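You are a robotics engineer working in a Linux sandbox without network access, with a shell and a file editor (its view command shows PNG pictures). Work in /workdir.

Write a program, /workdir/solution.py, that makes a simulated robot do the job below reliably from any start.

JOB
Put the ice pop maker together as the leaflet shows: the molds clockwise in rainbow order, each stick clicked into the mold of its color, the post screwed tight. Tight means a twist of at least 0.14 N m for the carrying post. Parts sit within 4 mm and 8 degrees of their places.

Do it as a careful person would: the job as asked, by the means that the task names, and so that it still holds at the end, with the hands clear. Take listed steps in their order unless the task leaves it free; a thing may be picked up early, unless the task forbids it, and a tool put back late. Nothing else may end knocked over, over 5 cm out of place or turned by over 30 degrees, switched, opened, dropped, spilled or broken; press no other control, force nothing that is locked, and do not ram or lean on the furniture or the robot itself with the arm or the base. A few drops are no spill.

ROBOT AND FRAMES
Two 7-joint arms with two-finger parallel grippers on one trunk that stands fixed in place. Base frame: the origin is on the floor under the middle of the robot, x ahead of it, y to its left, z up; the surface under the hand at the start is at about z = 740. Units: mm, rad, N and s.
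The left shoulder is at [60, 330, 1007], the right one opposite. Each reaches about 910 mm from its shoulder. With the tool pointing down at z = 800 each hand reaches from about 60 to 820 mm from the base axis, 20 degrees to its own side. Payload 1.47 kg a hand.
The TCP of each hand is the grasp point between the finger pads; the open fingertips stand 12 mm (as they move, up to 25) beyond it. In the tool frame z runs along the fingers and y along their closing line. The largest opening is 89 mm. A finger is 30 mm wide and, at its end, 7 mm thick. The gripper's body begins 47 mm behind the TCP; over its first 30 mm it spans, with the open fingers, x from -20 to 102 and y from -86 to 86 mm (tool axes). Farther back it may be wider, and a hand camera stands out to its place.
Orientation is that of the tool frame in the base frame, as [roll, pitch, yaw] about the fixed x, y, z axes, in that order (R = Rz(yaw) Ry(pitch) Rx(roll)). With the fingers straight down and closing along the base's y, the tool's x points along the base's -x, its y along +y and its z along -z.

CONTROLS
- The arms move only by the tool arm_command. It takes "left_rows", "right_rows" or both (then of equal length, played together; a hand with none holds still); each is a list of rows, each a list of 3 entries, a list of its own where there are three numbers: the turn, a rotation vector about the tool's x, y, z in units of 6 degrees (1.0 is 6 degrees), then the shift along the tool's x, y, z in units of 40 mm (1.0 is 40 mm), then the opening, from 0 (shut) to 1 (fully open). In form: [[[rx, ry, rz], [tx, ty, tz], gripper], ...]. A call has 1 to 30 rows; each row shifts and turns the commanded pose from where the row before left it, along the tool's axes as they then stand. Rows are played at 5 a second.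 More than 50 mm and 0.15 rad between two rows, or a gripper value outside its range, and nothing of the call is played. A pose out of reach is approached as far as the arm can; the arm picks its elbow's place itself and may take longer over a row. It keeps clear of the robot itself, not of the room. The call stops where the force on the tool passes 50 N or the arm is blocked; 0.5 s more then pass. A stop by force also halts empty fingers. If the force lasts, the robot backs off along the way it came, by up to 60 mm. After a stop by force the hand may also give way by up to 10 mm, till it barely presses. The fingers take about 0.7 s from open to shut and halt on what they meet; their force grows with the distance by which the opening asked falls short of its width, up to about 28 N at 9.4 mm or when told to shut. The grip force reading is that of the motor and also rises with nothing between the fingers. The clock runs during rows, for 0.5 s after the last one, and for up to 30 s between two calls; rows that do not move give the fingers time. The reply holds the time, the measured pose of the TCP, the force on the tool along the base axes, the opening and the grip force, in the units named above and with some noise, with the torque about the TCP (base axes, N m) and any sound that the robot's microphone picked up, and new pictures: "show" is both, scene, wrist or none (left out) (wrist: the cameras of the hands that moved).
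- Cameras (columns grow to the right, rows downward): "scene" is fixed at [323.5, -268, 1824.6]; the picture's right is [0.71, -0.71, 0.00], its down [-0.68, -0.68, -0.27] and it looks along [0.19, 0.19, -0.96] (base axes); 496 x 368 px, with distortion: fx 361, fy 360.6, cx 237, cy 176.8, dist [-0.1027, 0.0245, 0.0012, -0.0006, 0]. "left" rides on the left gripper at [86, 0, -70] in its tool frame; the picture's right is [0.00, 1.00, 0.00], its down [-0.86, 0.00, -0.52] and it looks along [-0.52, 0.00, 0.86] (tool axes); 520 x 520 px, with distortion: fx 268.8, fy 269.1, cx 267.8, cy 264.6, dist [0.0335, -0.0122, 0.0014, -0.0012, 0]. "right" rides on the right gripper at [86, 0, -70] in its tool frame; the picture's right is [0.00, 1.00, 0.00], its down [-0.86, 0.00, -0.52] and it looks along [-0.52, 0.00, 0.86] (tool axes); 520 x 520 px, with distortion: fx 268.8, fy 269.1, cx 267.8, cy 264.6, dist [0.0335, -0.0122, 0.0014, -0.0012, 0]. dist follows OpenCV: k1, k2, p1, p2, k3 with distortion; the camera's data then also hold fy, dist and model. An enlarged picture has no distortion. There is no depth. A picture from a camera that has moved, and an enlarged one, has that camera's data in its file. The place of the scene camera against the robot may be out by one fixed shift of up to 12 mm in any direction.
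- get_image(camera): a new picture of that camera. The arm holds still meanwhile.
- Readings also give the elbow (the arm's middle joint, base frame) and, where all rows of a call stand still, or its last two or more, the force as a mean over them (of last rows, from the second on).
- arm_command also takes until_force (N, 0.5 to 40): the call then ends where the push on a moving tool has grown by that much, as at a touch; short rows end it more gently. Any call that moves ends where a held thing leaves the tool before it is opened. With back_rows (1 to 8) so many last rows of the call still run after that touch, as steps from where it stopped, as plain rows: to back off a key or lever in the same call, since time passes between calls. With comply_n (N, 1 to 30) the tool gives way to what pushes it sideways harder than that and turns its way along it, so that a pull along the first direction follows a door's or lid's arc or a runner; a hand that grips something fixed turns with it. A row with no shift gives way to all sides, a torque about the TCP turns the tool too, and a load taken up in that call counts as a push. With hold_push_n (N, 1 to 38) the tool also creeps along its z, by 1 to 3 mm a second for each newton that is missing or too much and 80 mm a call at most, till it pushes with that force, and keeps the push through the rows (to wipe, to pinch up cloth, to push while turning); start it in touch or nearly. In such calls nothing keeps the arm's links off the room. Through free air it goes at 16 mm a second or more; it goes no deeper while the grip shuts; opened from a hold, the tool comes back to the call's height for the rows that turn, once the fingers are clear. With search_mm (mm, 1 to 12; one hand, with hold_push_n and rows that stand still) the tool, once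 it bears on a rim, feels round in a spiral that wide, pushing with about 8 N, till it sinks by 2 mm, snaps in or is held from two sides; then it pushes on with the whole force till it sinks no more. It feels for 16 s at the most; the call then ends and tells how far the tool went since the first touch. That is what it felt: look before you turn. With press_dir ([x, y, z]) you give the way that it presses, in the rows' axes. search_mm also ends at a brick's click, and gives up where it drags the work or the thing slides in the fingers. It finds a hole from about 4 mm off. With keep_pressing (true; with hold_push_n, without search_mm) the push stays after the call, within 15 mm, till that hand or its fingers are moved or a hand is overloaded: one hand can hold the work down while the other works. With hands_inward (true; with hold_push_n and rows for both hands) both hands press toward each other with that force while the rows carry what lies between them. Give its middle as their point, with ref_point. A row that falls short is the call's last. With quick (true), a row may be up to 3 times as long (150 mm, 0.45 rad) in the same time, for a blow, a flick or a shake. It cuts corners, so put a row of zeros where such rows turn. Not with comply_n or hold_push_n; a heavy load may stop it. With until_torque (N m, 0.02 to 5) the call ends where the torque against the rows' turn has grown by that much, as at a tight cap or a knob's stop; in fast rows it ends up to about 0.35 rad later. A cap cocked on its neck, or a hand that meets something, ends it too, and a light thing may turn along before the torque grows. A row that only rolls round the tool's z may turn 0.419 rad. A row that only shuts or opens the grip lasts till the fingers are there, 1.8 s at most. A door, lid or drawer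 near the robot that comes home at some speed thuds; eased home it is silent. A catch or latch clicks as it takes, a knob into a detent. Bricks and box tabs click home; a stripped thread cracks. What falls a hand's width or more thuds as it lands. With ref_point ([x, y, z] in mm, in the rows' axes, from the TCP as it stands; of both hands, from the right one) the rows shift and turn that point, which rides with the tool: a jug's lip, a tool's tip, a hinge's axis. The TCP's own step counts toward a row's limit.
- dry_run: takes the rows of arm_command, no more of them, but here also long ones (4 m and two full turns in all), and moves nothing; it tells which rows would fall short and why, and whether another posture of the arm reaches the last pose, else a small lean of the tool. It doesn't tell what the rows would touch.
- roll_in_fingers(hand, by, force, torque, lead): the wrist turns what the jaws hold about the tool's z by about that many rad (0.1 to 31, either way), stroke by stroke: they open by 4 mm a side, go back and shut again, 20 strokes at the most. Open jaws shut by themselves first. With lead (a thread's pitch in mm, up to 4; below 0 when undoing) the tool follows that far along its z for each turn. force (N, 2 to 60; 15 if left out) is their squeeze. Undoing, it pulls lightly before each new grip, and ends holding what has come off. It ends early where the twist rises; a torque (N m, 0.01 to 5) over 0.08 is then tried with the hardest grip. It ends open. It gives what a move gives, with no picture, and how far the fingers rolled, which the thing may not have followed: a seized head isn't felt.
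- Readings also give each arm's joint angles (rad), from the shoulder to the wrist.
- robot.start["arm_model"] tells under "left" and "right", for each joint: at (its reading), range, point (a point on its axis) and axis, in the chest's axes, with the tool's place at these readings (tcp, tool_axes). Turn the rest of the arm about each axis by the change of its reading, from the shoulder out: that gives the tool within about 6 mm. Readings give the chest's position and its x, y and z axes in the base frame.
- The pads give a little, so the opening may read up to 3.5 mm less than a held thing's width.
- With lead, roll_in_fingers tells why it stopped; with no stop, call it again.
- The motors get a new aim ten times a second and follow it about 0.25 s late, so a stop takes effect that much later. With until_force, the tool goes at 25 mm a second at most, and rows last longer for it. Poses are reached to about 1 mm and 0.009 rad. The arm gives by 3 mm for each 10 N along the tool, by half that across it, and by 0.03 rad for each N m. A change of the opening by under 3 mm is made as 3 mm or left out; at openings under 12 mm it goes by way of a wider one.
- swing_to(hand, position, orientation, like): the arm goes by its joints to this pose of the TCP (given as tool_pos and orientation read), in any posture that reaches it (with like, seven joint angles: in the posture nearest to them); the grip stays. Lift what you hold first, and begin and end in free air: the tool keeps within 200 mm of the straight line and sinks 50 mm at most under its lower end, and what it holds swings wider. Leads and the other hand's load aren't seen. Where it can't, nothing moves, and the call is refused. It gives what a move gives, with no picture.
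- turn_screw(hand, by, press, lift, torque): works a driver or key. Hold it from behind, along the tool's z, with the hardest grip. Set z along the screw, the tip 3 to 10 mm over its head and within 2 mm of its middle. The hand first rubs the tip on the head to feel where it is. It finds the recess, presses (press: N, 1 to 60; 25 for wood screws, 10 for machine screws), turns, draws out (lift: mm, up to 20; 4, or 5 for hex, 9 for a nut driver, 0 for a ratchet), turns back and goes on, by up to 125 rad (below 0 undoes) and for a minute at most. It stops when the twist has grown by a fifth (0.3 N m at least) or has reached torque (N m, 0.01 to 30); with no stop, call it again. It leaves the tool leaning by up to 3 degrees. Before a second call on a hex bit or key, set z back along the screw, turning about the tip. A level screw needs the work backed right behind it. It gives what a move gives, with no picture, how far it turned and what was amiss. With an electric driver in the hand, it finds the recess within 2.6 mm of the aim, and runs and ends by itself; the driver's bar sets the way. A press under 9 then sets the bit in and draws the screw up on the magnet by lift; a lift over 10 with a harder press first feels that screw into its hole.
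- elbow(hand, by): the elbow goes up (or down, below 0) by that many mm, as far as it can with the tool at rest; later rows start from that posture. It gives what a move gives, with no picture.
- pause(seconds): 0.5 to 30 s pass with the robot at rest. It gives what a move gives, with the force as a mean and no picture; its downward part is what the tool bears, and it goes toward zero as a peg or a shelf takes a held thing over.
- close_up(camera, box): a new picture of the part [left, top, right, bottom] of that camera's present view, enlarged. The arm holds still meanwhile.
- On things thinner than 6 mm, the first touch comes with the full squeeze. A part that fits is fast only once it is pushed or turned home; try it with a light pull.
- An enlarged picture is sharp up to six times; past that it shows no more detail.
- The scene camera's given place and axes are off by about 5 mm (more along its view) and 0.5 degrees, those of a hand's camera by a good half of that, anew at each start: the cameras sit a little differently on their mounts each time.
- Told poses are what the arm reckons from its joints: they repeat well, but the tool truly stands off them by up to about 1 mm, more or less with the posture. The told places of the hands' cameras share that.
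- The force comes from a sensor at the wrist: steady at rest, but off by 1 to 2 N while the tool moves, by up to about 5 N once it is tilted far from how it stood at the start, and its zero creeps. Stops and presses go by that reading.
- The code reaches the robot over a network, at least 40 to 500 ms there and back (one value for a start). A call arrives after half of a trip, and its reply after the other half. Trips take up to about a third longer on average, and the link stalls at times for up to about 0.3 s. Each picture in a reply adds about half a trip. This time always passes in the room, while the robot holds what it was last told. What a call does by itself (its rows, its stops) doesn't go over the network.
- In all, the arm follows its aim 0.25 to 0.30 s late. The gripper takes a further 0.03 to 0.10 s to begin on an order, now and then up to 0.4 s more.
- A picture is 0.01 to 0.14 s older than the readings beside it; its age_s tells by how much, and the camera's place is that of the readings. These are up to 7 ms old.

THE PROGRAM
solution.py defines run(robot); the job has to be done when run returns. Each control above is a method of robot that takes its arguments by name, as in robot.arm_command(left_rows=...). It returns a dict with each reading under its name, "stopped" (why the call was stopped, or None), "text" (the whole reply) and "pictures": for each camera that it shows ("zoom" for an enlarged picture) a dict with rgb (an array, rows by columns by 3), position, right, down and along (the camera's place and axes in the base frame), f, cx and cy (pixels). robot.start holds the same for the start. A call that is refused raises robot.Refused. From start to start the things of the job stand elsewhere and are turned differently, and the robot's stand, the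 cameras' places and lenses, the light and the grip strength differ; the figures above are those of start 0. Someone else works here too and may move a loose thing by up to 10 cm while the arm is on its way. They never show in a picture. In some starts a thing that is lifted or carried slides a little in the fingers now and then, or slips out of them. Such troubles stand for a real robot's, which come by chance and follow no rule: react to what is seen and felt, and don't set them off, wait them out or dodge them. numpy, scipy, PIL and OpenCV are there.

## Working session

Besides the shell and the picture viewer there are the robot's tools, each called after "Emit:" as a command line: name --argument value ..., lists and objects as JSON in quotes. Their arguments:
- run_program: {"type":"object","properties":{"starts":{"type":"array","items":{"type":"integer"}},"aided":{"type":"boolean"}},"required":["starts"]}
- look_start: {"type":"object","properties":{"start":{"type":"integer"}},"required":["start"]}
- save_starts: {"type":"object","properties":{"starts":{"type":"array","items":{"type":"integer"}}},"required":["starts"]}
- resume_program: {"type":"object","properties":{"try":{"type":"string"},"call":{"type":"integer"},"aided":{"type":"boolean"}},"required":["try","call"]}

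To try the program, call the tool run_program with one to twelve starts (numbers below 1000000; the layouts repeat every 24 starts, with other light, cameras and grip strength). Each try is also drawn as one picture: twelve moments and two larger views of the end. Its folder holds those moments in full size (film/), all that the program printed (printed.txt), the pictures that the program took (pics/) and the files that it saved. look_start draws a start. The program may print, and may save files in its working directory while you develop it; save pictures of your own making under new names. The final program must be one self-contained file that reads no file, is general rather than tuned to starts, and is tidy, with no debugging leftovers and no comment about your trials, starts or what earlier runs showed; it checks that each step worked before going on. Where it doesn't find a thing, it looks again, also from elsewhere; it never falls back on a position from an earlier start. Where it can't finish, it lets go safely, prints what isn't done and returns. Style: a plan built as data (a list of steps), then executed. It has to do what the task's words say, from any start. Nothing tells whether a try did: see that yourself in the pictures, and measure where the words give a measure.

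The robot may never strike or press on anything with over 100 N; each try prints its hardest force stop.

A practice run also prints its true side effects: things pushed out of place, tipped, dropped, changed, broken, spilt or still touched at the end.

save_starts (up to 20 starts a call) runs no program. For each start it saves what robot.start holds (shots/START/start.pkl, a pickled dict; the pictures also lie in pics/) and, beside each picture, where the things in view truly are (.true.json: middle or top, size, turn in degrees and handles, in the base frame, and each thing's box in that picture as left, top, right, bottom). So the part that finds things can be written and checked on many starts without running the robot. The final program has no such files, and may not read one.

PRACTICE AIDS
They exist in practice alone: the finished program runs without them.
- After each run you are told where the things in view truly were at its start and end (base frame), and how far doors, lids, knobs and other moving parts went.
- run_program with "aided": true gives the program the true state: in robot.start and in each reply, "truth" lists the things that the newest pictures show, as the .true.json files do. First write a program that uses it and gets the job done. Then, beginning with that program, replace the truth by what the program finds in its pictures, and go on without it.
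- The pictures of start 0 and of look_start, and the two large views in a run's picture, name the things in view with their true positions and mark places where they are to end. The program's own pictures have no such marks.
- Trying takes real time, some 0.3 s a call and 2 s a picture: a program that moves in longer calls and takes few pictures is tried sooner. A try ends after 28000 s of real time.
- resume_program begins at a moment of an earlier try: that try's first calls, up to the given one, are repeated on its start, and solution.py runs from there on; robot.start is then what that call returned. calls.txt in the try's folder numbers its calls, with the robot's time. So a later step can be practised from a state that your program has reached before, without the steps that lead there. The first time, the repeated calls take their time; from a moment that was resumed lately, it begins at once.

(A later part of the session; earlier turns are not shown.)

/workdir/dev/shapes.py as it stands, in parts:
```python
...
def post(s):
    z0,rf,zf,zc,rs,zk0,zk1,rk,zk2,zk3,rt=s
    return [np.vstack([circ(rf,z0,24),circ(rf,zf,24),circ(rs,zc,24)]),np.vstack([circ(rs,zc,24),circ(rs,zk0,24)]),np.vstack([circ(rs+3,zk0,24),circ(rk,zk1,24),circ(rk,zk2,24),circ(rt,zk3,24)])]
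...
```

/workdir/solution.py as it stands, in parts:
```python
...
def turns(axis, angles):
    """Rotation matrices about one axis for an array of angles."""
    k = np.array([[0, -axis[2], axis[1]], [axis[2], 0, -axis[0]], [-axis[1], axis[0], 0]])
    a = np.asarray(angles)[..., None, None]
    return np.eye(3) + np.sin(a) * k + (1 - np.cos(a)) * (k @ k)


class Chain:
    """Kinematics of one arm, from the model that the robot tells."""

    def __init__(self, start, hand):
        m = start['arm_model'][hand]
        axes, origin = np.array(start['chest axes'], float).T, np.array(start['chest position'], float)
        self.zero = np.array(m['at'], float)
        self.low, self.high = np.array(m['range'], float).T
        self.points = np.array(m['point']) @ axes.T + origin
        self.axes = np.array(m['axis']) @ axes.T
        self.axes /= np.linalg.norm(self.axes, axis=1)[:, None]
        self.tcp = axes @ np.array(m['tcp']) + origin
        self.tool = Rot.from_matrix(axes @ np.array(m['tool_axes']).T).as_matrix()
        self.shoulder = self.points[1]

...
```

View /workdir/v/b.png

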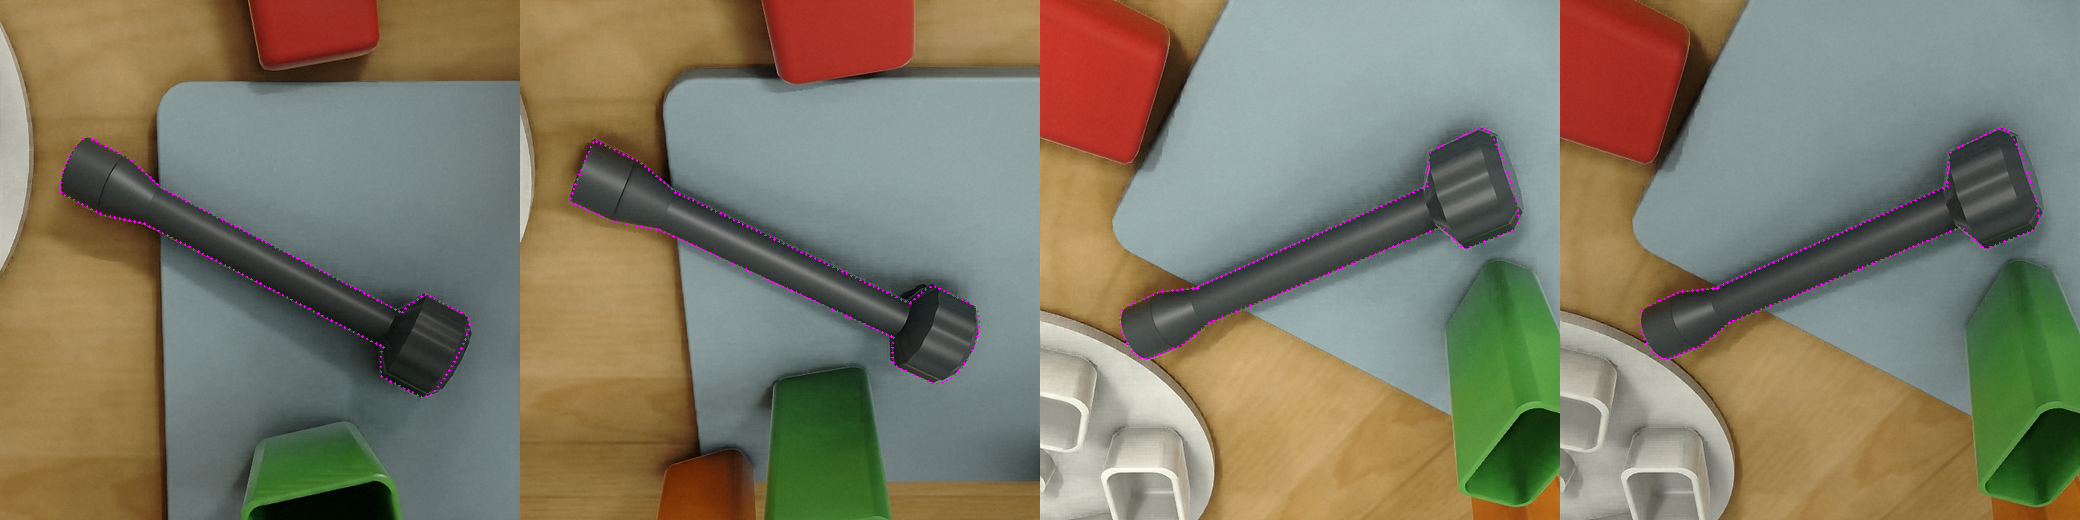

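```bash
mkdir -p /workdir/dev/src; cd /workdir
cat > dev/src/00_head.py <<'EOF'
"""Puts the ice pop maker together in the leaflet's order: post, molds, sticks.

Known shapes are fitted to the hand cameras' pictures to find every part. A part that lies is
picked from above and passed to the other hand, which takes it by its top and sets it in.
Lengths are in mm, angles in rad and forces in N; poses are 4 x 4 matrices.
"""
import itertools

import cv2
import numpy as np
from scipy.spatial.transform import Rotation as Rot

HANDS = ('left', 'right')
RAINBOW = ('red', 'orange', 'yellow', 'green', 'blue')
TABLE_Z = 740.0
UP = np.array([0.0, 0.0, 1.0])


class Trouble(Exception):
    """A step did not go as it should."""


# ---------------------------------------------------------------- poses and boxes

def pose(R=None, t=(0, 0, 0)):
    T = np.eye(4)
    T[:3, 3] = t
    if R is not None:
        T[:3, :3] = R
    return T


def shift(x=0.0, y=0.0, z=0.0):
    return pose(t=(x, y, z))


def turn(axis, angle):
    """A pure rotation about 'x', 'y' or 'z'."""
    T, (i, j) = np.eye(4), {'x': (1, 2), 'y': (2, 0), 'z': (0, 1)}[axis]
    T[i, i] = T[j, j] = np.cos(angle)
    T[j, i] = np.sin(angle)
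    T[i, j] = -T[j, i]
    return T


def placed(T, points):
    return np.asarray(points) @ T[:3, :3].T + T[:3, 3]


def unit(v):
    return np.asarray(v, float) / np.linalg.norm(v)


def frame(z, x, t=(0, 0, 0)):
    """The pose with this z axis and an x axis as near to the given one as can be."""
    z = unit(z)
    y = unit(np.cross(z, x))
    return pose(np.column_stack([np.cross(y, z), y, z]), t)


def yaw_of(T):
    return np.arctan2(T[1, 0], T[0, 0])


def apart(A, B):
    """Distance and angle between two poses."""
    cos = (np.trace(A[:3, :3].T @ B[:3, :3]) - 1) / 2
    return np.linalg.norm(A[:3, 3] - B[:3, 3]), np.arccos(np.clip(cos, -1, 1))


inv = np.linalg.inv
DOWN = turn('y', np.pi)


class Boxes:
    """Oriented boxes: poses (..., n, 4, 4) and half sizes (n, 3)."""

    def __init__(self, poses=(), halves=()):
        self.halves = np.reshape(halves, (-1, 3)).astype(float)
        self.poses = np.asarray(poses, float) if len(self.halves) else np.zeros((0, 4, 4))

    @staticmethod
    def spanning(*spans):
        """Boxes along the axes, each given as (x0, x1, y0, y1, z0, z1)."""
        ends = np.reshape(spans, (-1, 3, 2))
        return Boxes([pose(t=e.mean(1)) for e in ends], np.abs(ends[..., 1] - ends[..., 0]) / 2)

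    def __add__(self, other):
        return Boxes(np.concatenate([self.poses, other.poses], -3), np.vstack([self.halves, other.halves]))

    def at(self, T):
        """The boxes carried by one pose, or by each of many."""
        return Boxes(np.asarray(T)[..., None, :, :] @ self.poses, self.halves)

    def grown(self, margin):
        return Boxes(self.poses, np.maximum(self.halves + margin, 0.1))

    def gap(self, other, enough=30.0):
        """For each placing of these boxes the gap to the other ones, at most `enough`."""
        A = self.poses.reshape(-1, len(self.halves), 4, 4)
        gaps = np.full(len(A), float(enough))
        for B, b in zip(other.poses, other.halves):
            centres = (A[..., :3, 3] - B[:3, 3]) @ B[:3, :3]
            rough = np.linalg.norm(np.maximum(np.abs(centres) - b, 0), axis=-1)
            i, j = np.nonzero(rough - np.linalg.norm(self.halves, axis=1) < enough)
            if not len(i):
                continue
            t, a, edges = centres[i, j], self.halves[j], A[i, j, :3, :3].transpose(0, 2, 1) @ B[:3, :3]
            mixed = np.cross(edges[:, :, None], np.eye(3)).reshape(-1, 9, 3)
            axes = np.concatenate([edges, np.broadcast_to(np.eye(3), edges.shape), mixed], 1)
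            size = np.linalg.norm(axes, axis=2)
            room = (np.abs(axes @ t[..., None]) - np.abs(axes @ edges.transpose(0, 2, 1)) @ a[..., None])[..., 0]
            room = np.where(size > 1e-3, (room - np.abs(axes) @ b) / np.maximum(size, 1e-3), -1e3)
            np.minimum.at(gaps, i, room.max(1))
        return gaps

    def hide(self, eye, points):
        """Which points are behind a box, seen from the eye."""
        R, t = self.poses[:, :3, :3], self.poses[:, :3, 3]
        origin = (eye - t)[:, None] @ R
        rays = (points - eye) @ R + 1e-9
        a, b = (-self.halves[:, None] - origin) / rays, (self.halves[:, None] - origin) / rays
        enter, leave = np.minimum(a, b).max(2), np.maximum(a, b).min(2)
        return ((enter < leave) & (enter < 1) & (leave > 0)).any(0)


def disc(radius, z0, z1, count=4):
    """Crossed boxes that together cover a disc."""
    half = np.pi / 2 / count
    slab = Boxes.spanning((-radius, radius, -radius * np.tan(half), radius * np.tan(half), z0, z1))
    return sum((slab.at(turn('z', 2 * half * k)) for k in range(count)), Boxes())
EOF
cat > dev/src/10_robot.py <<'EOF'


# ---------------------------------------------------------------- the robot's shape and reach

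FULL_GAP = 89.0
CAMERA = frame((-0.517, 0, 0.856), (0, 1, 0), (86, 0, -70))


def tip_reach(gap):
    """How far the fingertips stand beyond the TCP at this opening."""
    return np.sqrt(55 ** 2 - (gap / 2 - 9) ** 2) - 30


def finger_boxes(gap):
    y, tip = gap / 2, tip_reach(gap)
    finger = Boxes.spanning((-16, 16, y, y + 7, tip - 41, tip), (-8, 8, y, y + 13, tip - 41, tip - 10),
                            (-15, 15, y + 1, y + 15.5, -47, tip - 40))
    finger += Boxes([shift(0, y + 20, tip - 54) @ turn('x', -0.8)], [(10, 15, 7)])
    knuckle = np.interp(gap, (0, 18, 44, 89), (51, 60, 70, 86)), np.interp(gap, (0, 18, 44, 89), (-35, -36, -43, -50))
    finger += Boxes.spanning((-7, 7, y + 20, knuckle[0], -85, knuckle[1]))
    return finger + finger.at(turn('z', np.pi))


BODY = (Boxes.spanning((-21, 27, -56, 56, -82, -44), (-34, 36, -52, 52, -150, -82), (-40, 40, -46, 46, -190, -150),
                       (-58, -30, -24, 24, -120, -81))
        + Boxes([CAMERA @ shift(z=-13), shift(60, 0, -108) @ turn('y', -0.58)], [(15, 15, 14), (30, 5, 5)]))


def gripper_boxes(gap):
    return finger_boxes(gap) + BODY


def axis_turns(axis, angles):
    """Rotation matrices about one axis for an array of angles."""
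    k = np.array([[0, -axis[2], axis[1]], [axis[2], 0, -axis[0]], [-axis[1], axis[0], 0]])
    a = angles[:, None, None]
    return np.eye(3) + np.sin(a) * k + (1 - np.cos(a)) * (k @ k)


class Chain:
    """Kinematics of one arm, from the model that the robot tells."""

    def __init__(self, start, hand):
        model = start['arm_model'][hand]
        chest = pose(np.array(start['chest axes'], float).T, start['chest position'])
        self.zero = np.array(model['at'], float)
        self.low, self.high = np.array(model['range'], float).T
        self.points = placed(chest, model['point'])
        self.axes = np.array([unit(chest[:3, :3] @ a) for a in model['axis']])
        self.tool = chest @ frame(model['tool_axes'][2], model['tool_axes'][0], model['tcp'])
        self.shoulder = self.points[1]

    def forward(self, q):
        """For postures (n, 7): the tool's poses, a point on each joint's axis, and these axes."""
        q = np.atleast_2d(q)
        T = np.tile(np.eye(4), (len(q), 1, 1))
        points, axes = [], []
        for i, (point, axis) in enumerate(zip(self.points, self.axes)):
            points.append(T[:, :3, :3] @ point + T[:, :3, 3])
            axes.append(T[:, :3, :3] @ axis)
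            T[:, :3, :3] = T[:, :3, :3] @ axis_turns(axis, q[:, i] - self.zero[i])
            T[:, :3, 3] = points[-1] - T[:, :3, :3] @ point
        return T @ self.tool, np.stack(points, 1), np.stack(axes, 1)

    def solve(self, T, swivel):
        """Postures with the given third joint angle, and whether they reach the poses with room to spare."""
        p, z = T[:, :3, 3], T[:, :3, 2]
        wrist = p - 240 * z - self.shoulder
        q = np.tile([0, 0.2, swivel, 1.5, 0, 1.2, 0], (len(T), 1))
        q[:, 0] = np.arctan2(wrist[:, 1], wrist[:, 0]) * np.sign(self.axes[0, 2]) - 0.7 * swivel
        free = [0, 1, 3, 4, 5]
        for _ in range(16):
            tool, points, axes = self.forward(q)
            miss = np.hstack([p - tool[:, :3, 3], 250 * (z - tool[:, :3, 2])])
            J = np.concatenate([np.cross(axes, tool[:, None, :3, 3] - points),
                                250 * np.cross(axes, tool[:, None, :3, 2])], 2)[:, free]
            step = np.linalg.solve(J @ J.transpose(0, 2, 1) + 200 * np.eye(5), J @ miss[..., None])[..., 0]
            q[:, free] += step / np.maximum(1, np.abs(step).max(1, keepdims=True) / 0.4)
            q[:, 3] = np.clip(q[:, 3], 0.4, 2.9)
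        tool, _, axes = self.forward(q)
        x, wanted = tool[:, :3, 0], T[:, :3, 0]
        q[:, 6] = np.arctan2((np.cross(x, wanted) * axes[:, 6]).sum(1), (x * wanted).sum(1))
        ok = (np.linalg.norm(p - tool[:, :3, 3], axis=1) < 1.5) & (np.linalg.norm(z - tool[:, :3, 2], axis=1) < 0.01)
        ok &= ((q > self.low + 0.12) & (q < self.high - 0.12)).all(1) & (q[:, 3] > 0.62) & (q[:, 3] < 2.7)
        return q, ok

    def inverse(self, T):
        """Elbow-up postures for poses; the elbow swings aside only where the wrist's roll needs it."""
        T = np.reshape(T, (-1, 4, 4))
        q, ok = self.solve(T, 0.0)
        for swivel in (0.4, -0.4, 0.8, -0.8):
            again = np.nonzero(~ok & (np.abs(q[:, 6]) > 2.8))[0]
            if len(again):
                other, good = self.solve(T[again], swivel)
                q[again[good]], ok[again[good]] = other[good], True
        return q, ok

    def links(self, q):
        """Boxes round the upper arm, the forearm and the wrist, for postures (n, 7)."""
        _, points, axes = self.forward(q)
        wrist = points[:, 6] + axes[:, 6] * ((points[:, 5] - points[:, 6]) * axes[:, 6]).sum(1)[:, None]
        parts = ((points[:, 1], points[:, 3], axes[:, 1], (75, 60, 195)),
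                 (points[:, 3], points[:, 5], axes[:, 3], (75, 55, 215)),
                 (points[:, 5], wrist, axes[:, 5], (65, 50, 82)),
                 (wrist, points[:, 6], axes[:, 5], (42, 42, 75)))
        poses = np.tile(np.eye(4), (len(points), len(parts), 1, 1))
        for k, (a, b, side, _) in enumerate(parts):
            z = (b - a) / np.linalg.norm(b - a, axis=1, keepdims=True)
            y = np.cross(z, side)
            y /= np.linalg.norm(y, axis=1, keepdims=True)
            poses[:, k, :3] = np.stack([np.cross(y, z), y, z, (a + b) / 2], 2)
        return Boxes(poses, [part[3] for part in parts])
EOF
cat > dev/collect.py <<'EOF'
import pickle
def run(robot):
    S = robot.start
    ch = {h: Chain(S, h) for h in HANDS}
    last = {h: np.array(S[h + '_joint angles']) for h in HANDS}
    out = dict(start={k: v for k, v in S.items() if k != 'pictures'}, views=[])
    def go(h, T):
        q, ok = ch[h].inverse(T)
        if not ok[0]: print('no ik', h, T[:3, 3]); return None
        r = robot.swing_to(hand=h, position=T[:3, 3].tolist(), orientation=Rot.from_matrix(T[:3, :3]).as_euler('xyz').tolist(), like=q[0].tolist())
        if r['stopped']: print(r['stopped'])
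        last[h] = np.array(r[h + '_joint angles'])
        return r
    def shot(h, T, tag, P=None, size=0):
        r = go(h, T)
        if r is None: return
        if P is None: g = robot.get_image(camera=h); pic = g['pictures'][h]
        else:
            c = placed(inv(T @ CAMERA), P); u, v, w = 264 + 269 * c[0] / c[2], 264 + 269 * c[1] / c[2], size / 2 * 269 / c[2]
            g = robot.close_up(camera=h, box=[int(np.clip(x, 0, 520)) for x in (u - w, v - w, u + w, v + w)]); pic = g['pictures']['zoom']
        out['views'].append(dict(hand=h, tag=tag, pic=pic, rep={k: v for k, v in r.items() if k not in ('pictures', 'text', 'truth')}, truth=g.get('truth')))
    def over(h, x, y, z):
        d = np.array([x, y, 0]) - ch[h].shoulder * [1, 1, 0]
        return frame(-UP, np.cross(d, UP), (x, y, z)) @ inv(CAMERA) if False else frame(-UP, np.cross(UP, d) * -1, (x, y, z)) @ inv(CAMERA)
    park = {h: shift(380, s * 310, 1050) @ turn('z', s * 1.57) @ DOWN for h, s in zip(HANDS, (1, -1))}
    TT = {t['name']: t for t in S['truth']}
    go('right', park['right'])
    shot('left', over('left', 540, 40, 1160), 'first')
    c = np.array(TT['ice pop stand']['centre'], float)
    for h, s in zip(HANDS, (1, -1)):
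        base = np.arctan2(*(c - ch[h].shoulder)[1::-1])
        for yaw in (0.7, 2.0, 3.3, 4.9)[::1]:
            for tilt, off in ((0.25, 0), (0.5, 0), (0.65, 0)):
                d = (turn('z', base) @ turn('y', -tilt))[:3, :3] @ -UP
                Tc = frame(d, turn('z', base + s * yaw)[:3, 1], c - 290 * d) @ turn('x', 0.2)
                T = Tc @ inv(CAMERA)
                if ch[h].inverse(T)[1][0] and T[2, 3] > 915: shot(h, T, 'stand', c, 230); break
            else: print('no stand view', h, yaw)
        cx, cy = c[0] + 50, c[1] + s * 260
        for x, y in ((cx + 80, cy - s * 90), (cx + 90, cy + s * 80), (cx - 110, cy)):
            shot(h, over(h, x, y, 1090), 'survey')
        go(h, park[h])
    pickle.dump(out, open('data.pkl', 'wb'))
EOF
cat dev/src/00_head.py dev/src/10_robot.py dev/collect.py > solution.py; python3 -c "
exec(open('solution.py').read())
d=np.array([1.,0,0]); print((frame(-UP, np.cross(UP, d) * -1, (600,0,1100)) @ inv(CAMERA)).round(2)); print(CAMERA.round(2))"
```

```text
[[ 8.6000e-01  0.0000e+00  5.2000e-01  5.6257e+02]
 [ 0.0000e+00 -1.0000e+00  0.0000e+00  0.0000e+00]
 [ 5.2000e-01  0.0000e+00 -8.6000e-01  9.9562e+02]
 [ 0.0000e+00  0.0000e+00  0.0000e+00  1.0000e+00]]
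[[  0.    -0.86  -0.52  86.  ]
 [  1.     0.     0.     0.  ]
 [  0.    -0.52   0.86 -70.  ]
 [  0.     0.     0.     1.  ]]
```

Emit:
run_program --starts '[0,1,2,3,4,5,6,7,8,9,10,11]' --aided true

```text
start 0: the program crashed; ended at 23 s after 10 calls; force stops 0; side effects: none; picture: runs/007_start0/film.png
truly, at the start (base frame, mm): ice pop stand middle [557.0, -66.0, 757.0], turned 28.0 degrees; red mold middle [623.0, 294.0, 789.0], turned 47.0 degrees; orange mold middle [711.0, 93.0, 789.0], turned 97.0 degrees; yellow mold middle [553.0, 309.0, 789.0], turned -15.0 degrees; green mold middle [653.0, 122.0, 789.0], turned -142.0 degrees; blue mold middle [585.0, 228.0, 789.0], turned 159.0 degrees; red stick middle [521.0, -337.0, 757.0], turned -141.0 degrees; orange stick middle [755.0, -439.0, 760.0], turned 125.0 degrees; yellow stick middle [555.0, -419.0, 765.0], turned -144.0 degrees; green stick middle [738.0, -337.0, 765.0], turned -25.0 degrees; blue stick middle [653.0, -431.0, 765.0], turned -140.0 degrees; carrying post middle [753.0, 199.0, 759.0], turned 18.0 degrees; stick board middle [643.0, -328.0, 774.0], turned -93.0 degrees; mold board middle [638.0, 207.0, 750.0], turned -90.0 degrees
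truly, at the end (base frame, mm): ice pop stand middle [557.0, -66.0, 757.0], turned 28.0 degrees; red mold middle [623.0, 294.0, 789.0], turned 47.0 degrees; orange mold middle [711.0, 93.0, 789.0], turned 97.0 degrees; yellow mold middle [553.0, 309.0, 789.0], turned -15.0 degrees; green mold middle [653.0, 122.0, 789.0], turned -142.0 degrees; blue mold middle [585.0, 228.0, 789.0], turned 159.0 degrees; red stick middle [521.0, -337.0, 757.0], turned -141.0 degrees; orange stick middle [755.0, -439.0, 760.0], turned 125.0 degrees; yellow stick middle [555.0, -419.0, 765.0], turned -144.0 degrees; green stick middle [738.0, -337.0, 765.0], turned -25.0 degrees; blue stick middle [653.0, -431.0, 765.0], turned -140.0 degrees; carrying post middle [753.0, 199.0, 759.0], turned 18.0 degrees; mold board middle [638.0, 207.0, 750.0], turned -90.0 degrees; stick board middle [643.0, -328.0, 774.0], turned -93.0 degrees; ice pop leaflet middle [878.0, -48.0, 873.0], turned -90.0 degrees
Traceback (most recent call last):
  File "solution.py", line 280, in run
    if ch[h].inverse(T)[1][0] and T[2, 3] > 915: shot(h, T, 'stand', c, 230); break
                                                 ~~~~^^^^^^^^^^^^^^^^^^^^^^^
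  File "solution.py", line 258, in shot
    r = go(h, T)
  File "solution.py", line 253, in go
    r = robot.swing_to(hand=h, position=T[:3, 3].tolist(), orientation=Rot.from_matrix(T[:3, :3]).as_euler('xyz').tolist(), like=q[0].tolist())
Refused: it found no way there; nothing moved

start 1: the program crashed; ended at 20 s after 10 calls; force stops 0; side effects: none; picture: runs/007_start1/film.png
truly, at the start (base frame, mm): ice pop stand middle [575.0, -75.0, 757.0], turned 70.0 degrees; red mold middle [575.0, 388.0, 752.0], turned -1.0 degrees; orange mold middle [553.0, 270.0, 789.0], turned 5.0 degrees; yellow mold middle [614.0, 311.0, 789.0], turned -121.0 degrees; green mold middle [699.0, 141.0, 789.0], turned -2.0 degrees; blue mold middle [480.0, 210.0, 752.0], turned -124.0 degrees; red stick middle [496.0, -399.0, 757.0], turned -45.0 degrees; orange stick middle [654.0, -436.0, 765.0], turned -151.0 degrees; yellow stick middle [514.0, -328.0, 757.0], turned 102.0 degrees; green stick middle [635.0, -274.0, 765.0], turned -8.0 degrees; blue stick middle [523.0, -245.0, 765.0], turned -147.0 degrees; carrying post middle [750.0, 338.0, 754.0], turned -135.0 degrees; stick board middle [641.0, -329.0, 774.0], turned -89.0 degrees; mold board middle [631.0, 201.0, 750.0], turned -88.0 degrees
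truly, at the end (base frame, mm): ice pop stand middle [575.0, -75.0, 757.0], turned 70.0 degrees; red mold middle [575.0, 388.0, 752.0], turned -1.0 degrees; orange mold middle [553.0, 270.0, 789.0], turned 5.0 degrees; yellow mold middle [614.0, 311.0, 789.0], turned -121.0 degrees; green mold middle [699.0, 141.0, 789.0], turned -2.0 degrees; blue mold middle [480.0, 210.0, 752.0], turned -124.0 degrees; red stick middle [496.0, -399.0, 757.0], turned -45.0 degrees; orange stick middle [654.0, -436.0, 765.0], turned -151.0 degrees; yellow stick middle [514.0, -328.0, 757.0], turned 102.0 degrees; green stick middle [635.0, -274.0, 765.0], turned -8.0 degrees; blue stick middle [523.0, -245.0, 765.0], turned -147.0 degrees; carrying post middle [750.0, 338.0, 754.0], turned -135.0 degrees; mold board middle [631.0, 201.0, 750.0], turned -88.0 degrees; stick board middle [641.0, -329.0, 774.0], turned -89.0 degrees; ice pop leaflet middle [904.0, -78.0, 873.0], turned -86.0 degrees
Traceback (most recent call last):
  File "solution.py", line 280, in run
    if ch[h].inverse(T)[1][0] and T[2, 3] > 915: shot(h, T, 'stand', c, 230); break
                                                 ~~~~^^^^^^^^^^^^^^^^^^^^^^^
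  File "solution.py", line 258, in shot
    r = go(h, T)
  File "solution.py", line 253, in go
    r = robot.swing_to(hand=h, position=T[:3, 3].tolist(), orientation=Rot.from_matrix(T[:3, :3]).as_euler('xyz').tolist(), like=q[0].tolist())
Refused: it found no way there; nothing moved

start 2: the program ran to its end; ended at 61 s after 33 calls; force stops 0; side effects: none; picture: runs/007_start2/film.png
truly, at the start (base frame, mm): ice pop stand middle [613.0, -42.0, 757.0], turned -90.0 degrees; red mold middle [602.0, 175.0, 789.0], turned -37.0 degrees; orange mold middle [481.0, 22.0, 780.0], turned 19.0 degrees; yellow mold middle [619.0, 383.0, 752.0], turned -174.0 degrees; green mold middle [636.0, 231.0, 789.0], turned -1.0 degrees; blue mold middle [487.0, 203.0, 752.0], turned 106.0 degrees; red stick middle [508.0, -381.0, 761.0], turned 39.0 degrees; orange stick middle [635.0, -267.0, 765.0], turned -36.0 degrees; yellow stick middle [506.0, -289.0, 757.0], turned -53.0 degrees; green stick middle [702.0, -167.0, 757.0], turned -164.0 degrees; blue stick middle [764.0, -343.0, 757.0], turned 2.0 degrees; carrying post middle [712.0, 230.0, 763.0], turned -103.0 degrees; mold board middle [638.0, 207.0, 750.0], turned -90.0 degrees; stick board middle [635.0, -297.0, 774.0], turned -90.0 degrees
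truly, at the end (base frame, mm): ice pop stand middle [613.0, -42.0, 757.0], turned -90.0 degrees; red mold middle [602.0, 175.0, 789.0], turned -37.0 degrees; orange mold middle [481.0, 22.0, 780.0], turned 19.0 degrees; yellow mold middle [619.0, 383.0, 752.0], turned -174.0 degrees; green mold middle [636.0, 231.0, 789.0], turned -1.0 degrees; blue mold middle [487.0, 203.0, 752.0], turned 106.0 degrees; red stick middle [508.0, -381.0, 761.0], turned 39.0 degrees; orange stick middle [635.0, -267.0, 765.0], turned -36.0 degrees; yellow stick middle [506.0, -289.0, 757.0], turned -53.0 degrees; green stick middle [702.0, -167.0, 757.0], turned -164.0 degrees; blue stick middle [764.0, -343.0, 757.0], turned 2.0 degrees; carrying post middle [712.0, 230.0, 763.0], turned -103.0 degrees; stick board middle [635.0, -297.0, 774.0], turned -90.0 degrees; mold board middle [638.0, 207.0, 750.0], turned -90.0 degrees

start 3: the program ran to its end; ended at 52 s after 25 calls; force stops 0; side effects: none; picture: runs/007_start3/film.png
truly, at the start (base frame, mm): ice pop stand middle [506.0, 5.0, 757.0], turned 87.0 degrees; red mold middle [442.0, 187.0, 752.0], turned -81.0 degrees; orange mold middle [676.0, 141.0, 789.0], turned 114.0 degrees; yellow mold middle [503.0, 333.0, 789.0], turned 168.0 degrees; green mold middle [622.0, 192.0, 789.0], turned -77.0 degrees; blue mold middle [674.0, 316.0, 789.0], turned 25.0 degrees; red stick middle [483.0, -332.0, 766.0], turned -152.0 degrees; orange stick middle [572.0, -343.0, 765.0], turned 174.0 degrees; yellow stick middle [479.0, -211.0, 757.0], turned -57.0 degrees; green stick middle [620.0, -204.0, 801.0], turned -99.0 degrees; blue stick middle [691.0, -313.0, 763.0], turned 159.0 degrees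; carrying post middle [549.0, 175.0, 760.0], turned 178.0 degrees; stick board middle [587.0, -260.0, 774.0], turned -99.0 degrees; mold board middle [588.0, 257.0, 750.0], turned -90.0 degrees
truly, at the end (base frame, mm): ice pop stand middle [506.0, 5.0, 757.0], turned 87.0 degrees; red mold middle [442.0, 187.0, 752.0], turned -81.0 degrees; orange mold middle [676.0, 141.0, 789.0], turned 114.0 degrees; yellow mold middle [503.0, 333.0, 789.0], turned 168.0 degrees; green mold middle [622.0, 192.0, 789.0], turned -77.0 degrees; blue mold middle [674.0, 316.0, 789.0], turned 25.0 degrees; red stick middle [483.0, -332.0, 766.0], turned -152.0 degrees; orange stick middle [572.0, -343.0, 765.0], turned 174.0 degrees; yellow stick middle [479.0, -211.0, 757.0], turned -57.0 degrees; green stick middle [620.0, -204.0, 801.0], turned -99.0 degrees; blue stick middle [691.0, -313.0, 763.0], turned 159.0 degrees; carrying post middle [549.0, 175.0, 760.0], turned 178.0 degrees; stick board middle [587.0, -260.0, 774.0], turned -99.0 degrees; mold board middle [588.0, 257.0, 750.0], turned -90.0 degrees
no stand view left 3.3
no ik left [409.09566488 271.22418738 985.61930475]
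no stand view right 3.3
no ik right [ 409.25977906 -262.1292794   985.61930475]

start 4: the program ran to its end; ended at 61 s after 31 calls; force stops 0; side effects: none; picture: runs/007_start4/film.png
truly, at the start (base frame, mm): ice pop stand middle [648.0, -117.0, 757.0], turned -9.0 degrees; red mold middle [631.0, 131.0, 789.0], turned -100.0 degrees; orange mold middle [639.0, 223.0, 789.0], turned 169.0 degrees; yellow mold middle [556.0, 219.0, 789.0], turned -99.0 degrees; green mold middle [542.0, 56.0, 789.0], turned 128.0 degrees; blue mold middle [569.0, 124.0, 789.0], turned -69.0 degrees; red stick middle [517.0, -445.0, 760.0], turned -51.0 degrees; orange stick middle [728.0, -326.0, 765.0], turned -23.0 degrees; yellow stick middle [580.0, -370.0, 803.0], turned -86.0 degrees; green stick middle [576.0, -302.0, 803.0], turned -86.0 degrees; blue stick middle [729.0, -426.0, 766.0], turned 18.0 degrees; carrying post middle [706.0, 203.0, 759.0], turned 22.0 degrees; stick board middle [630.0, -367.0, 774.0], turned -86.0 degrees; mold board middle [611.0, 150.0, 750.0], turned -101.0 degrees
truly, at the end (base frame, mm): ice pop stand middle [648.0, -117.0, 757.0], turned -9.0 degrees; red mold middle [631.0, 131.0, 789.0], turned -100.0 degrees; orange mold middle [639.0, 223.0, 789.0], turned 169.0 degrees; yellow mold middle [556.0, 219.0, 789.0], turned -99.0 degrees; green mold middle [542.0, 56.0, 789.0], turned 128.0 degrees; blue mold middle [569.0, 124.0, 789.0], turned -69.0 degrees; red stick middle [517.0, -445.0, 760.0], turned -51.0 degrees; yellow stick middle [580.0, -370.0, 803.0], turned -86.0 degrees; green stick middle [576.0, -302.0, 803.0], turned -86.0 degrees; blue stick middle [729.0, -426.0, 766.0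], turned 18.0 degrees; carrying post middle [706.0, 203.0, 759.0], turned 22.0 degrees; stick board middle [630.0, -367.0, 774.0], turned -86.0 degrees; mold board middle [611.0, 150.0, 750.0], turned -101.0 degrees
no stand view left 0.7

start 5: the program ran to its end; ended at 59 s after 33 calls; force stops 0; side effects: none; picture: runs/007_start5/film.png
truly, at the start (base frame, mm): ice pop stand middle [652.0, 63.0, 757.0], turned -95.0 degrees; red mold middle [638.0, 307.0, 789.0], turned 119.0 degrees; orange mold middle [686.0, 202.0, 789.0], turned 109.0 degrees; yellow mold middle [716.0, 388.0, 789.0], turned -169.0 degrees; green mold middle [640.0, 496.0, 752.0], turned 3.0 degrees; blue mold middle [818.0, 153.0, 752.0], turned -136.0 degrees; red stick middle [565.0, -208.0, 758.0], turned 57.0 degrees; orange stick middle [689.0, -102.0, 765.0], turned -31.0 degrees; yellow stick middle [638.0, -203.0, 803.0], turned -90.0 degrees; green stick middle [659.0, -345.0, 762.0], turned -73.0 degrees; blue stick middle [779.0, -228.0, 765.0], turned 0.0 degrees; carrying post middle [839.0, 399.0, 754.0], turned 4.0 degrees; stick board middle [688.0, -203.0, 774.0], turned -90.0 degrees; mold board middle [693.0, 307.0, 750.0], turned -89.0 degrees
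truly, at the end (base frame, mm): ice pop stand middle [652.0, 63.0, 757.0], turned -95.0 degrees; red mold middle [638.0, 307.0, 789.0], turned 119.0 degrees; orange mold middle [686.0, 202.0, 789.0], turned 109.0 degrees; yellow mold middle [716.0, 388.0, 789.0], turned -169.0 degrees; green mold middle [640.0, 496.0, 752.0], turned 3.0 degrees; blue mold middle [818.0, 153.0, 752.0], turned -136.0 degrees; red stick middle [565.0, -208.0, 758.0], turned 57.0 degrees; orange stick middle [689.0, -102.0, 765.0], turned -31.0 degrees; yellow stick middle [638.0, -203.0, 803.0], turned -90.0 degrees; green stick middle [659.0, -345.0, 762.0], turned -73.0 degrees; blue stick middle [779.0, -228.0, 765.0], turned 0.0 degrees; carrying post middle [839.0, 399.0, 754.0], turned 4.0 degrees; mold board middle [693.0, 307.0, 750.0], turned -89.0 degrees; stick board middle [688.0, -203.0, 774.0], turned -90.0 degrees

start 6: the program ran to its end; ended at 50 s after 27 calls; force stops 0; side effects: none; picture: runs/007_start6/film.png
truly, at the start (base frame, mm): ice pop stand middle [528.0, -35.0, 757.0], turned -84.0 degrees; red mold middle [638.0, 260.0, 789.0], turned -104.0 degrees; orange mold middle [590.0, 203.0, 789.0], turned 88.0 degrees; yellow mold middle [573.0, 313.0, 789.0], turned 131.0 degrees; green mold middle [727.0, 134.0, 764.0], turned -96.0 degrees; blue mold middle [538.0, 207.0, 789.0], turned -2.0 degrees; red stick middle [461.0, -337.0, 757.0], turned 63.0 degrees; orange stick middle [588.0, -389.0, 765.0], turned 145.0 degrees; yellow stick middle [538.0, -303.0, 803.0], turned -90.0 degrees; green stick middle [593.0, -198.0, 765.0], turned 147.0 degrees; blue stick middle [461.0, -238.0, 761.0], turned 168.0 degrees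; carrying post middle [693.0, 300.0, 758.0], turned 140.0 degrees; mold board middle [588.0, 207.0, 750.0], turned -90.0 degrees; stick board middle [588.0, -303.0, 774.0], turned -90.0 degrees
truly, at the end (base frame, mm): ice pop stand middle [528.0, -35.0, 757.0], turned -84.0 degrees; red mold middle [638.0, 260.0, 789.0], turned -104.0 degrees; orange mold middle [590.0, 203.0, 789.0], turned 88.0 degrees; yellow mold middle [573.0, 313.0, 789.0], turned 131.0 degrees; green mold middle [727.0, 134.0, 764.0], turned -96.0 degrees; blue mold middle [538.0, 207.0, 789.0], turned -2.0 degrees; red stick middle [461.0, -337.0, 757.0], turned 63.0 degrees; orange stick middle [588.0, -389.0, 765.0], turned 145.0 degrees; yellow stick middle [538.0, -303.0, 803.0], turned -90.0 degrees; green stick middle [593.0, -198.0, 765.0], turned 147.0 degrees; blue stick middle [461.0, -238.0, 761.0], turned 168.0 degrees; carrying post middle [693.0, 300.0, 758.0], turned 140.0 degrees; stick board middle [588.0, -303.0, 774.0], turned -90.0 degrees; mold board middle [588.0, 207.0, 750.0], turned -90.0 degrees
no ik left [431.75581185 234.32894875 985.61930475]
no stand view right 3.3
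no ik right [ 430.71138679 -298.19840335  985.61930475]

start 7: the program ran to its end; ended at 49 s after 25 calls; force stops 0; side effects: none; picture: runs/007_start7/film.png
truly, at the start (base frame, mm): ice pop stand middle [509.0, 2.0, 757.0], turned 117.0 degrees; red mold middle [745.0, 320.0, 759.0], turned -99.0 degrees; orange mold middle [433.0, 190.0, 752.0], turned 127.0 degrees; yellow mold middle [421.0, 406.0, 752.0], turned 76.0 degrees; green mold middle [573.0, 451.0, 761.0], turned 92.0 degrees; blue mold middle [677.0, 197.0, 789.0], turned -142.0 degrees; red stick middle [464.0, -214.0, 760.0], turned -127.0 degrees; orange stick middle [586.0, -306.0, 785.0], turned -89.0 degrees; yellow stick middle [451.0, -285.0, 760.0], turned -156.0 degrees; green stick middle [597.0, -170.0, 765.0], turned -176.0 degrees; blue stick middle [715.0, -242.0, 760.0], turned 151.0 degrees; carrying post middle [627.0, 361.0, 759.0], turned -21.0 degrees; mold board middle [588.0, 257.0, 750.0], turned -90.0 degrees; stick board middle [588.0, -253.0, 774.0], turned -90.0 degrees
truly, at the end (base frame, mm): ice pop stand middle [509.0, 2.0, 757.0], turned 117.0 degrees; red mold middle [745.0, 320.0, 759.0], turned -99.0 degrees; orange mold middle [433.0, 190.0, 752.0], turned 127.0 degrees; yellow mold middle [421.0, 406.0, 752.0], turned 76.0 degrees; green mold middle [573.0, 451.0, 761.0], turned 92.0 degrees; blue mold middle [677.0, 197.0, 789.0], turned -142.0 degrees; red stick middle [464.0, -214.0, 760.0], turned -127.0 degrees; orange stick middle [586.0, -306.0, 785.0], turned -89.0 degrees; yellow stick middle [451.0, -285.0, 760.0], turned -156.0 degrees; green stick middle [597.0, -170.0, 765.0], turned -176.0 degrees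; blue stick middle [715.0, -242.0, 760.0], turned 151.0 degrees; carrying post middle [627.0, 361.0, 759.0], turned -21.0 degrees; stick board middle [588.0, -253.0, 774.0], turned -90.0 degrees; mold board middle [588.0, 257.0, 750.0], turned -90.0 degrees
no stand view left 3.3
no ik left [412.13295771 268.44140139 985.61930475]
no stand view right 3.3
no ik right [ 412.19890134 -264.8080538   985.61930475]

start 8: the program ran to its end; ended at 61 s after 33 calls; force stops 0; side effects: none; picture: runs/007_start8/film.png
truly, at the start (base frame, mm): ice pop stand middle [635.0, -8.0, 757.0], turned -92.0 degrees; red mold middle [668.0, 154.0, 789.0], turned -154.0 degrees; orange mold middle [530.0, 135.0, 752.0], turned -90.0 degrees; yellow mold middle [740.0, 169.0, 789.0], turned -25.0 degrees; green mold middle [540.0, 246.0, 752.0], turned -104.0 degrees; blue mold middle [824.0, 407.0, 761.0], turned -57.0 degrees; red stick middle [596.0, -389.0, 764.0], turned 17.0 degrees; orange stick middle [804.0, -224.0, 761.0], turned -25.0 degrees; yellow stick middle [599.0, -269.0, 765.0], turned -19.0 degrees; green stick middle [689.0, -194.0, 765.0], turned -7.0 degrees; blue stick middle [782.0, -333.0, 765.0], turned 157.0 degrees; carrying post middle [774.0, 264.0, 759.0], turned 34.0 degrees; stick board middle [690.0, -257.0, 774.0], turned -85.0 degrees; mold board middle [688.0, 257.0, 750.0], turned -90.0 degrees
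truly, at the end (base frame, mm): ice pop stand middle [635.0, -8.0, 757.0], turned -92.0 degrees; red mold middle [668.0, 154.0, 789.0], turned -154.0 degrees; orange mold middle [530.0, 135.0, 752.0], turned -90.0 degrees; yellow mold middle [740.0, 169.0, 789.0], turned -25.0 degrees; green mold middle [540.0, 246.0, 752.0], turned -104.0 degrees; blue mold middle [824.0, 407.0, 761.0], turned -57.0 degrees; red stick middle [596.0, -389.0, 764.0], turned 17.0 degrees; orange stick middle [804.0, -224.0, 761.0], turned -25.0 degrees; yellow stick middle [599.0, -269.0, 765.0], turned -19.0 degrees; green stick middle [689.0, -194.0, 765.0], turned -7.0 degrees; blue stick middle [782.0, -333.0, 765.0], turned 157.0 degrees; carrying post middle [774.0, 264.0, 759.0], turned 34.0 degrees; stick board middle [690.0, -257.0, 774.0], turned -85.0 degrees; mold board middle [688.0, 257.0, 750.0], turned -90.0 degrees

start 9: the program ran to its end; ended at 63 s after 33 calls; force stops 0; side effects: none; picture: runs/007_start9/film.png
truly, at the start (base frame, mm): ice pop stand middle [636.0, -101.0, 757.0], turned 160.0 degrees; red mold middle [485.0, 153.0, 761.0], turned -178.0 degrees; orange mold middle [599.0, 114.0, 789.0], turned -133.0 degrees; yellow mold middle [488.0, 280.0, 752.0], turned -100.0 degrees; green mold middle [544.0, 55.0, 789.0], turned 166.0 degrees; blue mold middle [783.0, 120.0, 752.0], turned 89.0 degrees; red stick middle [536.0, -437.0, 765.0], turned 31.0 degrees; orange stick middle [645.0, -468.0, 765.0], turned -139.0 degrees; yellow stick middle [516.0, -339.0, 757.0], turned -104.0 degrees; green stick middle [732.0, -293.0, 765.0], turned 173.0 degrees; blue stick middle [646.0, -311.0, 765.0], turned -5.0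 degrees; carrying post middle [727.0, 46.0, 759.0], turned 17.0 degrees; mold board middle [638.0, 157.0, 750.0], turned -90.0 degrees; stick board middle [638.0, -353.0, 774.0], turned -90.0 degrees
truly, at the end (base frame, mm): ice pop stand middle [636.0, -101.0, 757.0], turned 160.0 degrees; red mold middle [485.0, 153.0, 761.0], turned -178.0 degrees; orange mold middle [599.0, 114.0, 789.0], turned -133.0 degrees; yellow mold middle [488.0, 280.0, 752.0], turned -100.0 degrees; green mold middle [544.0, 55.0, 789.0], turned 166.0 degrees; blue mold middle [783.0, 120.0, 752.0], turned 89.0 degrees; red stick middle [536.0, -437.0, 765.0], turned 31.0 degrees; orange stick middle [645.0, -468.0, 765.0], turned -139.0 degrees; yellow stick middle [516.0, -339.0, 757.0], turned -104.0 degrees; green stick middle [732.0, -293.0, 765.0], turned 173.0 degrees; blue stick middle [646.0, -311.0, 765.0], turned -5.0 degrees; carrying post middle [727.0, 46.0, 759.0], turned 17.0 degrees; stick board middle [638.0, -353.0, 774.0], turned -90.0 degrees; mold board middle [638.0, 157.0, 750.0], turned -90.0 degrees

start 10: the program crashed; ended at 49 s after 25 calls; force stops 0; side effects: none; picture: runs/007_start10/film.png
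truly, at the start (base frame, mm): ice pop stand middle [645.0, 10.0, 757.0], turned -5.0 degrees; red mold middle [658.0, 186.0, 789.0], turned 85.0 degrees; orange mold middle [478.0, 171.0, 752.0], turned 102.0 degrees; yellow mold middle [564.0, 306.0, 789.0], turned -124.0 degrees; green mold middle [714.0, 187.0, 789.0], turned 66.0 degrees; blue mold middle [714.0, 265.0, 789.0], turned 53.0 degrees; red stick middle [539.0, -353.0, 765.0], turned 163.0 degrees; orange stick middle [529.0, -142.0, 757.0], turned -123.0 degrees; yellow stick middle [505.0, -246.0, 757.0], turned 125.0 degrees; green stick middle [765.0, -322.0, 765.0], turned -6.0 degrees; blue stick middle [628.0, -365.0, 765.0], turned 168.0 degrees; carrying post middle [582.0, 241.0, 758.0], turned 167.0 degrees; stick board middle [638.0, -253.0, 774.0], turned -90.0 degrees
truly, at the end (base frame, mm): ice pop stand middle [645.0, 10.0, 757.0], turned -5.0 degrees; red mold middle [658.0, 186.0, 789.0], turned 85.0 degrees; orange mold middle [478.0, 171.0, 752.0], turned 102.0 degrees; yellow mold middle [564.0, 306.0, 789.0], turned -124.0 degrees; green mold middle [714.0, 187.0, 789.0], turned 66.0 degrees; blue mold middle [714.0, 265.0, 789.0], turned 53.0 degrees; red stick middle [539.0, -353.0, 765.0], turned 163.0 degrees; yellow stick middle [505.0, -246.0, 757.0], turned 125.0 degrees; green stick middle [765.0, -322.0, 765.0], turned -6.0 degrees; blue stick middle [628.0, -365.0, 765.0], turned 168.0 degrees; carrying post middle [582.0, 241.0, 758.0], turned 167.0 degrees; stick board middle [638.0, -253.0, 774.0], turned -90.0 degrees; ice pop leaflet middle [893.0, 28.0, 873.0], turned -94.0 degrees; mold board middle [639.0, 266.0, 750.0], turned -91.0 degrees
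Traceback (most recent call last):
  File "solution.py", line 280, in run
    if ch[h].inverse(T)[1][0] and T[2, 3] > 915: shot(h, T, 'stand', c, 230); break
                                                 ~~~~^^^^^^^^^^^^^^^^^^^^^^^
  File "solution.py", line 258, in shot
    r = go(h, T)
  File "solution.py", line 253, in go
    r = robot.swing_to(hand=h, position=T[:3, 3].tolist(), orientation=Rot.from_matrix(T[:3, :3]).as_euler('xyz').tolist(), like=q[0].tolist())
Refused: it found no way there; nothing moved

start 11: the program crashed; ended at 39 s after 21 calls; force stops 0; side effects: none; picture: runs/007_start11/film.png
truly, at the start (base frame, mm): ice pop stand middle [538.0, 52.0, 757.0], turned -168.0 degrees; red mold middle [749.0, 105.0, 761.0], turned -74.0 degrees; orange mold middle [488.0, 196.0, 761.0], turned -162.0 degrees; yellow mold middle [571.0, 487.0, 752.0], turned 9.0 degrees; green mold middle [713.0, 322.0, 789.0], turned 137.0 degrees; blue mold middle [602.0, 325.0, 789.0], turned -106.0 degrees; red stick middle [516.0, -223.0, 765.0], turned -156.0 degrees; orange stick middle [757.0, -322.0, 760.0], turned 18.0 degrees; yellow stick middle [500.0, -310.0, 760.0], turned -10.0 degrees; green stick middle [520.0, -114.0, 763.0], turned -157.0 degrees; blue stick middle [638.0, -194.0, 765.0], turned -155.0 degrees; carrying post middle [536.0, 331.0, 759.0], turned 158.0 degrees; stick board middle [638.0, -203.0, 774.0], turned -90.0 degrees; mold board middle [638.0, 307.0, 750.0], turned -90.0 degrees
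truly, at the end (base frame, mm): ice pop stand middle [538.0, 52.0, 757.0], turned -168.0 degrees; red mold middle [749.0, 105.0, 761.0], turned -74.0 degrees; orange mold middle [488.0, 196.0, 761.0], turned -162.0 degrees; yellow mold middle [571.0, 487.0, 752.0], turned 9.0 degrees; green mold middle [713.0, 322.0, 789.0], turned 137.0 degrees; blue mold middle [602.0, 325.0, 789.0], turned -106.0 degrees; red stick middle [516.0, -223.0, 765.0], turned -156.0 degrees; orange stick middle [757.0, -322.0, 760.0], turned 18.0 degrees; yellow stick middle [500.0, -310.0, 760.0], turned -10.0 degrees; green stick middle [520.0, -114.0, 763.0], turned -157.0 degrees; blue stick middle [638.0, -194.0, 765.0], turned -155.0 degrees; carrying post middle [536.0, 331.0, 759.0], turned 158.0 degrees; stick board middle [638.0, -203.0, 774.0], turned -90.0 degrees; mold board middle [638.0, 307.0, 750.0], turned -90.0 degrees; ice pop leaflet middle [906.0, 100.0, 873.0], turned -87.0 degrees
no stand view left 3.3
no ik left [440.60957596 313.62069405 985.61930475]
Traceback (most recent call last):
  File "solution.py", line 280, in run
    if ch[h].inverse(T)[1][0] and T[2, 3] > 915: shot(h, T, 'stand', c, 230); break
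                                                 ~~~~^^^^^^^^^^^^^^^^^^^^^^^
  File "solution.py", line 258, in shot
    r = go(h, T)
  File "solution.py", line 253, in go
    r = robot.swing_to(hand=h, position=T[:3, 3].tolist(), orientation=Rot.from_matrix(T[:3, :3]).as_euler('xyz').tolist(), like=q[0].tolist())
Refused: it found no way there; nothing moved
```

```bash
cd /workdir; ls runs; cat runs/*/printed.txt | grep -E "no ik|no stand|stopped" | tail -20 | cut -c1-150
```

```text
003_start0
004_start0
005_start3
006_start16
007_start0
007_start1
007_start10
007_start11
007_start2
007_start3
007_start4
007_start5
007_start6
007_start7
007_start8
007_start9
stopped stopped in row 4 (right hand): the arm was blocked (upper arm on something outside); the commanded pose is now the measured one
stopped stopped in row 5 (right hand): the arm was blocked (upper arm on something outside); the commanded pose is now the measured one
stopped stopped in row 2 (right hand): the arm was blocked (upper arm on something outside); the commanded pose is now the measured one
stopped stopped in row 3 (right hand): the arm was blocked (upper arm on something outside); the commanded pose is now the measured one
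stopped stopped in row 2 (right hand): the arm was blocked (upper arm on something outside); the commanded pose is now the measured one
no ik right [512. 184. 915.] [[ 0.94  1.33  0.6   0.14 -0.9   2.08 -0.72]]
no stand view left 3.3
no ik left [440.60957596 313.62069405 985.61930475]
no stand view left 3.3
no ik left [409.09566488 271.22418738 985.61930475]
no stand view right 3.3
no ik right [ 409.25977906 -262.1292794   985.61930475]
no stand view left 0.7
no ik left [431.75581185 234.32894875 985.61930475]
no stand view right 3.3
no ik right [ 430.71138679 -298.19840335  985.61930475]
no stand view left 3.3
no ik left [412.13295771 268.44140139 985.61930475]
no stand view right 3.3
no ik right [ 412.19890134 -264.8080538   985.61930475]
```

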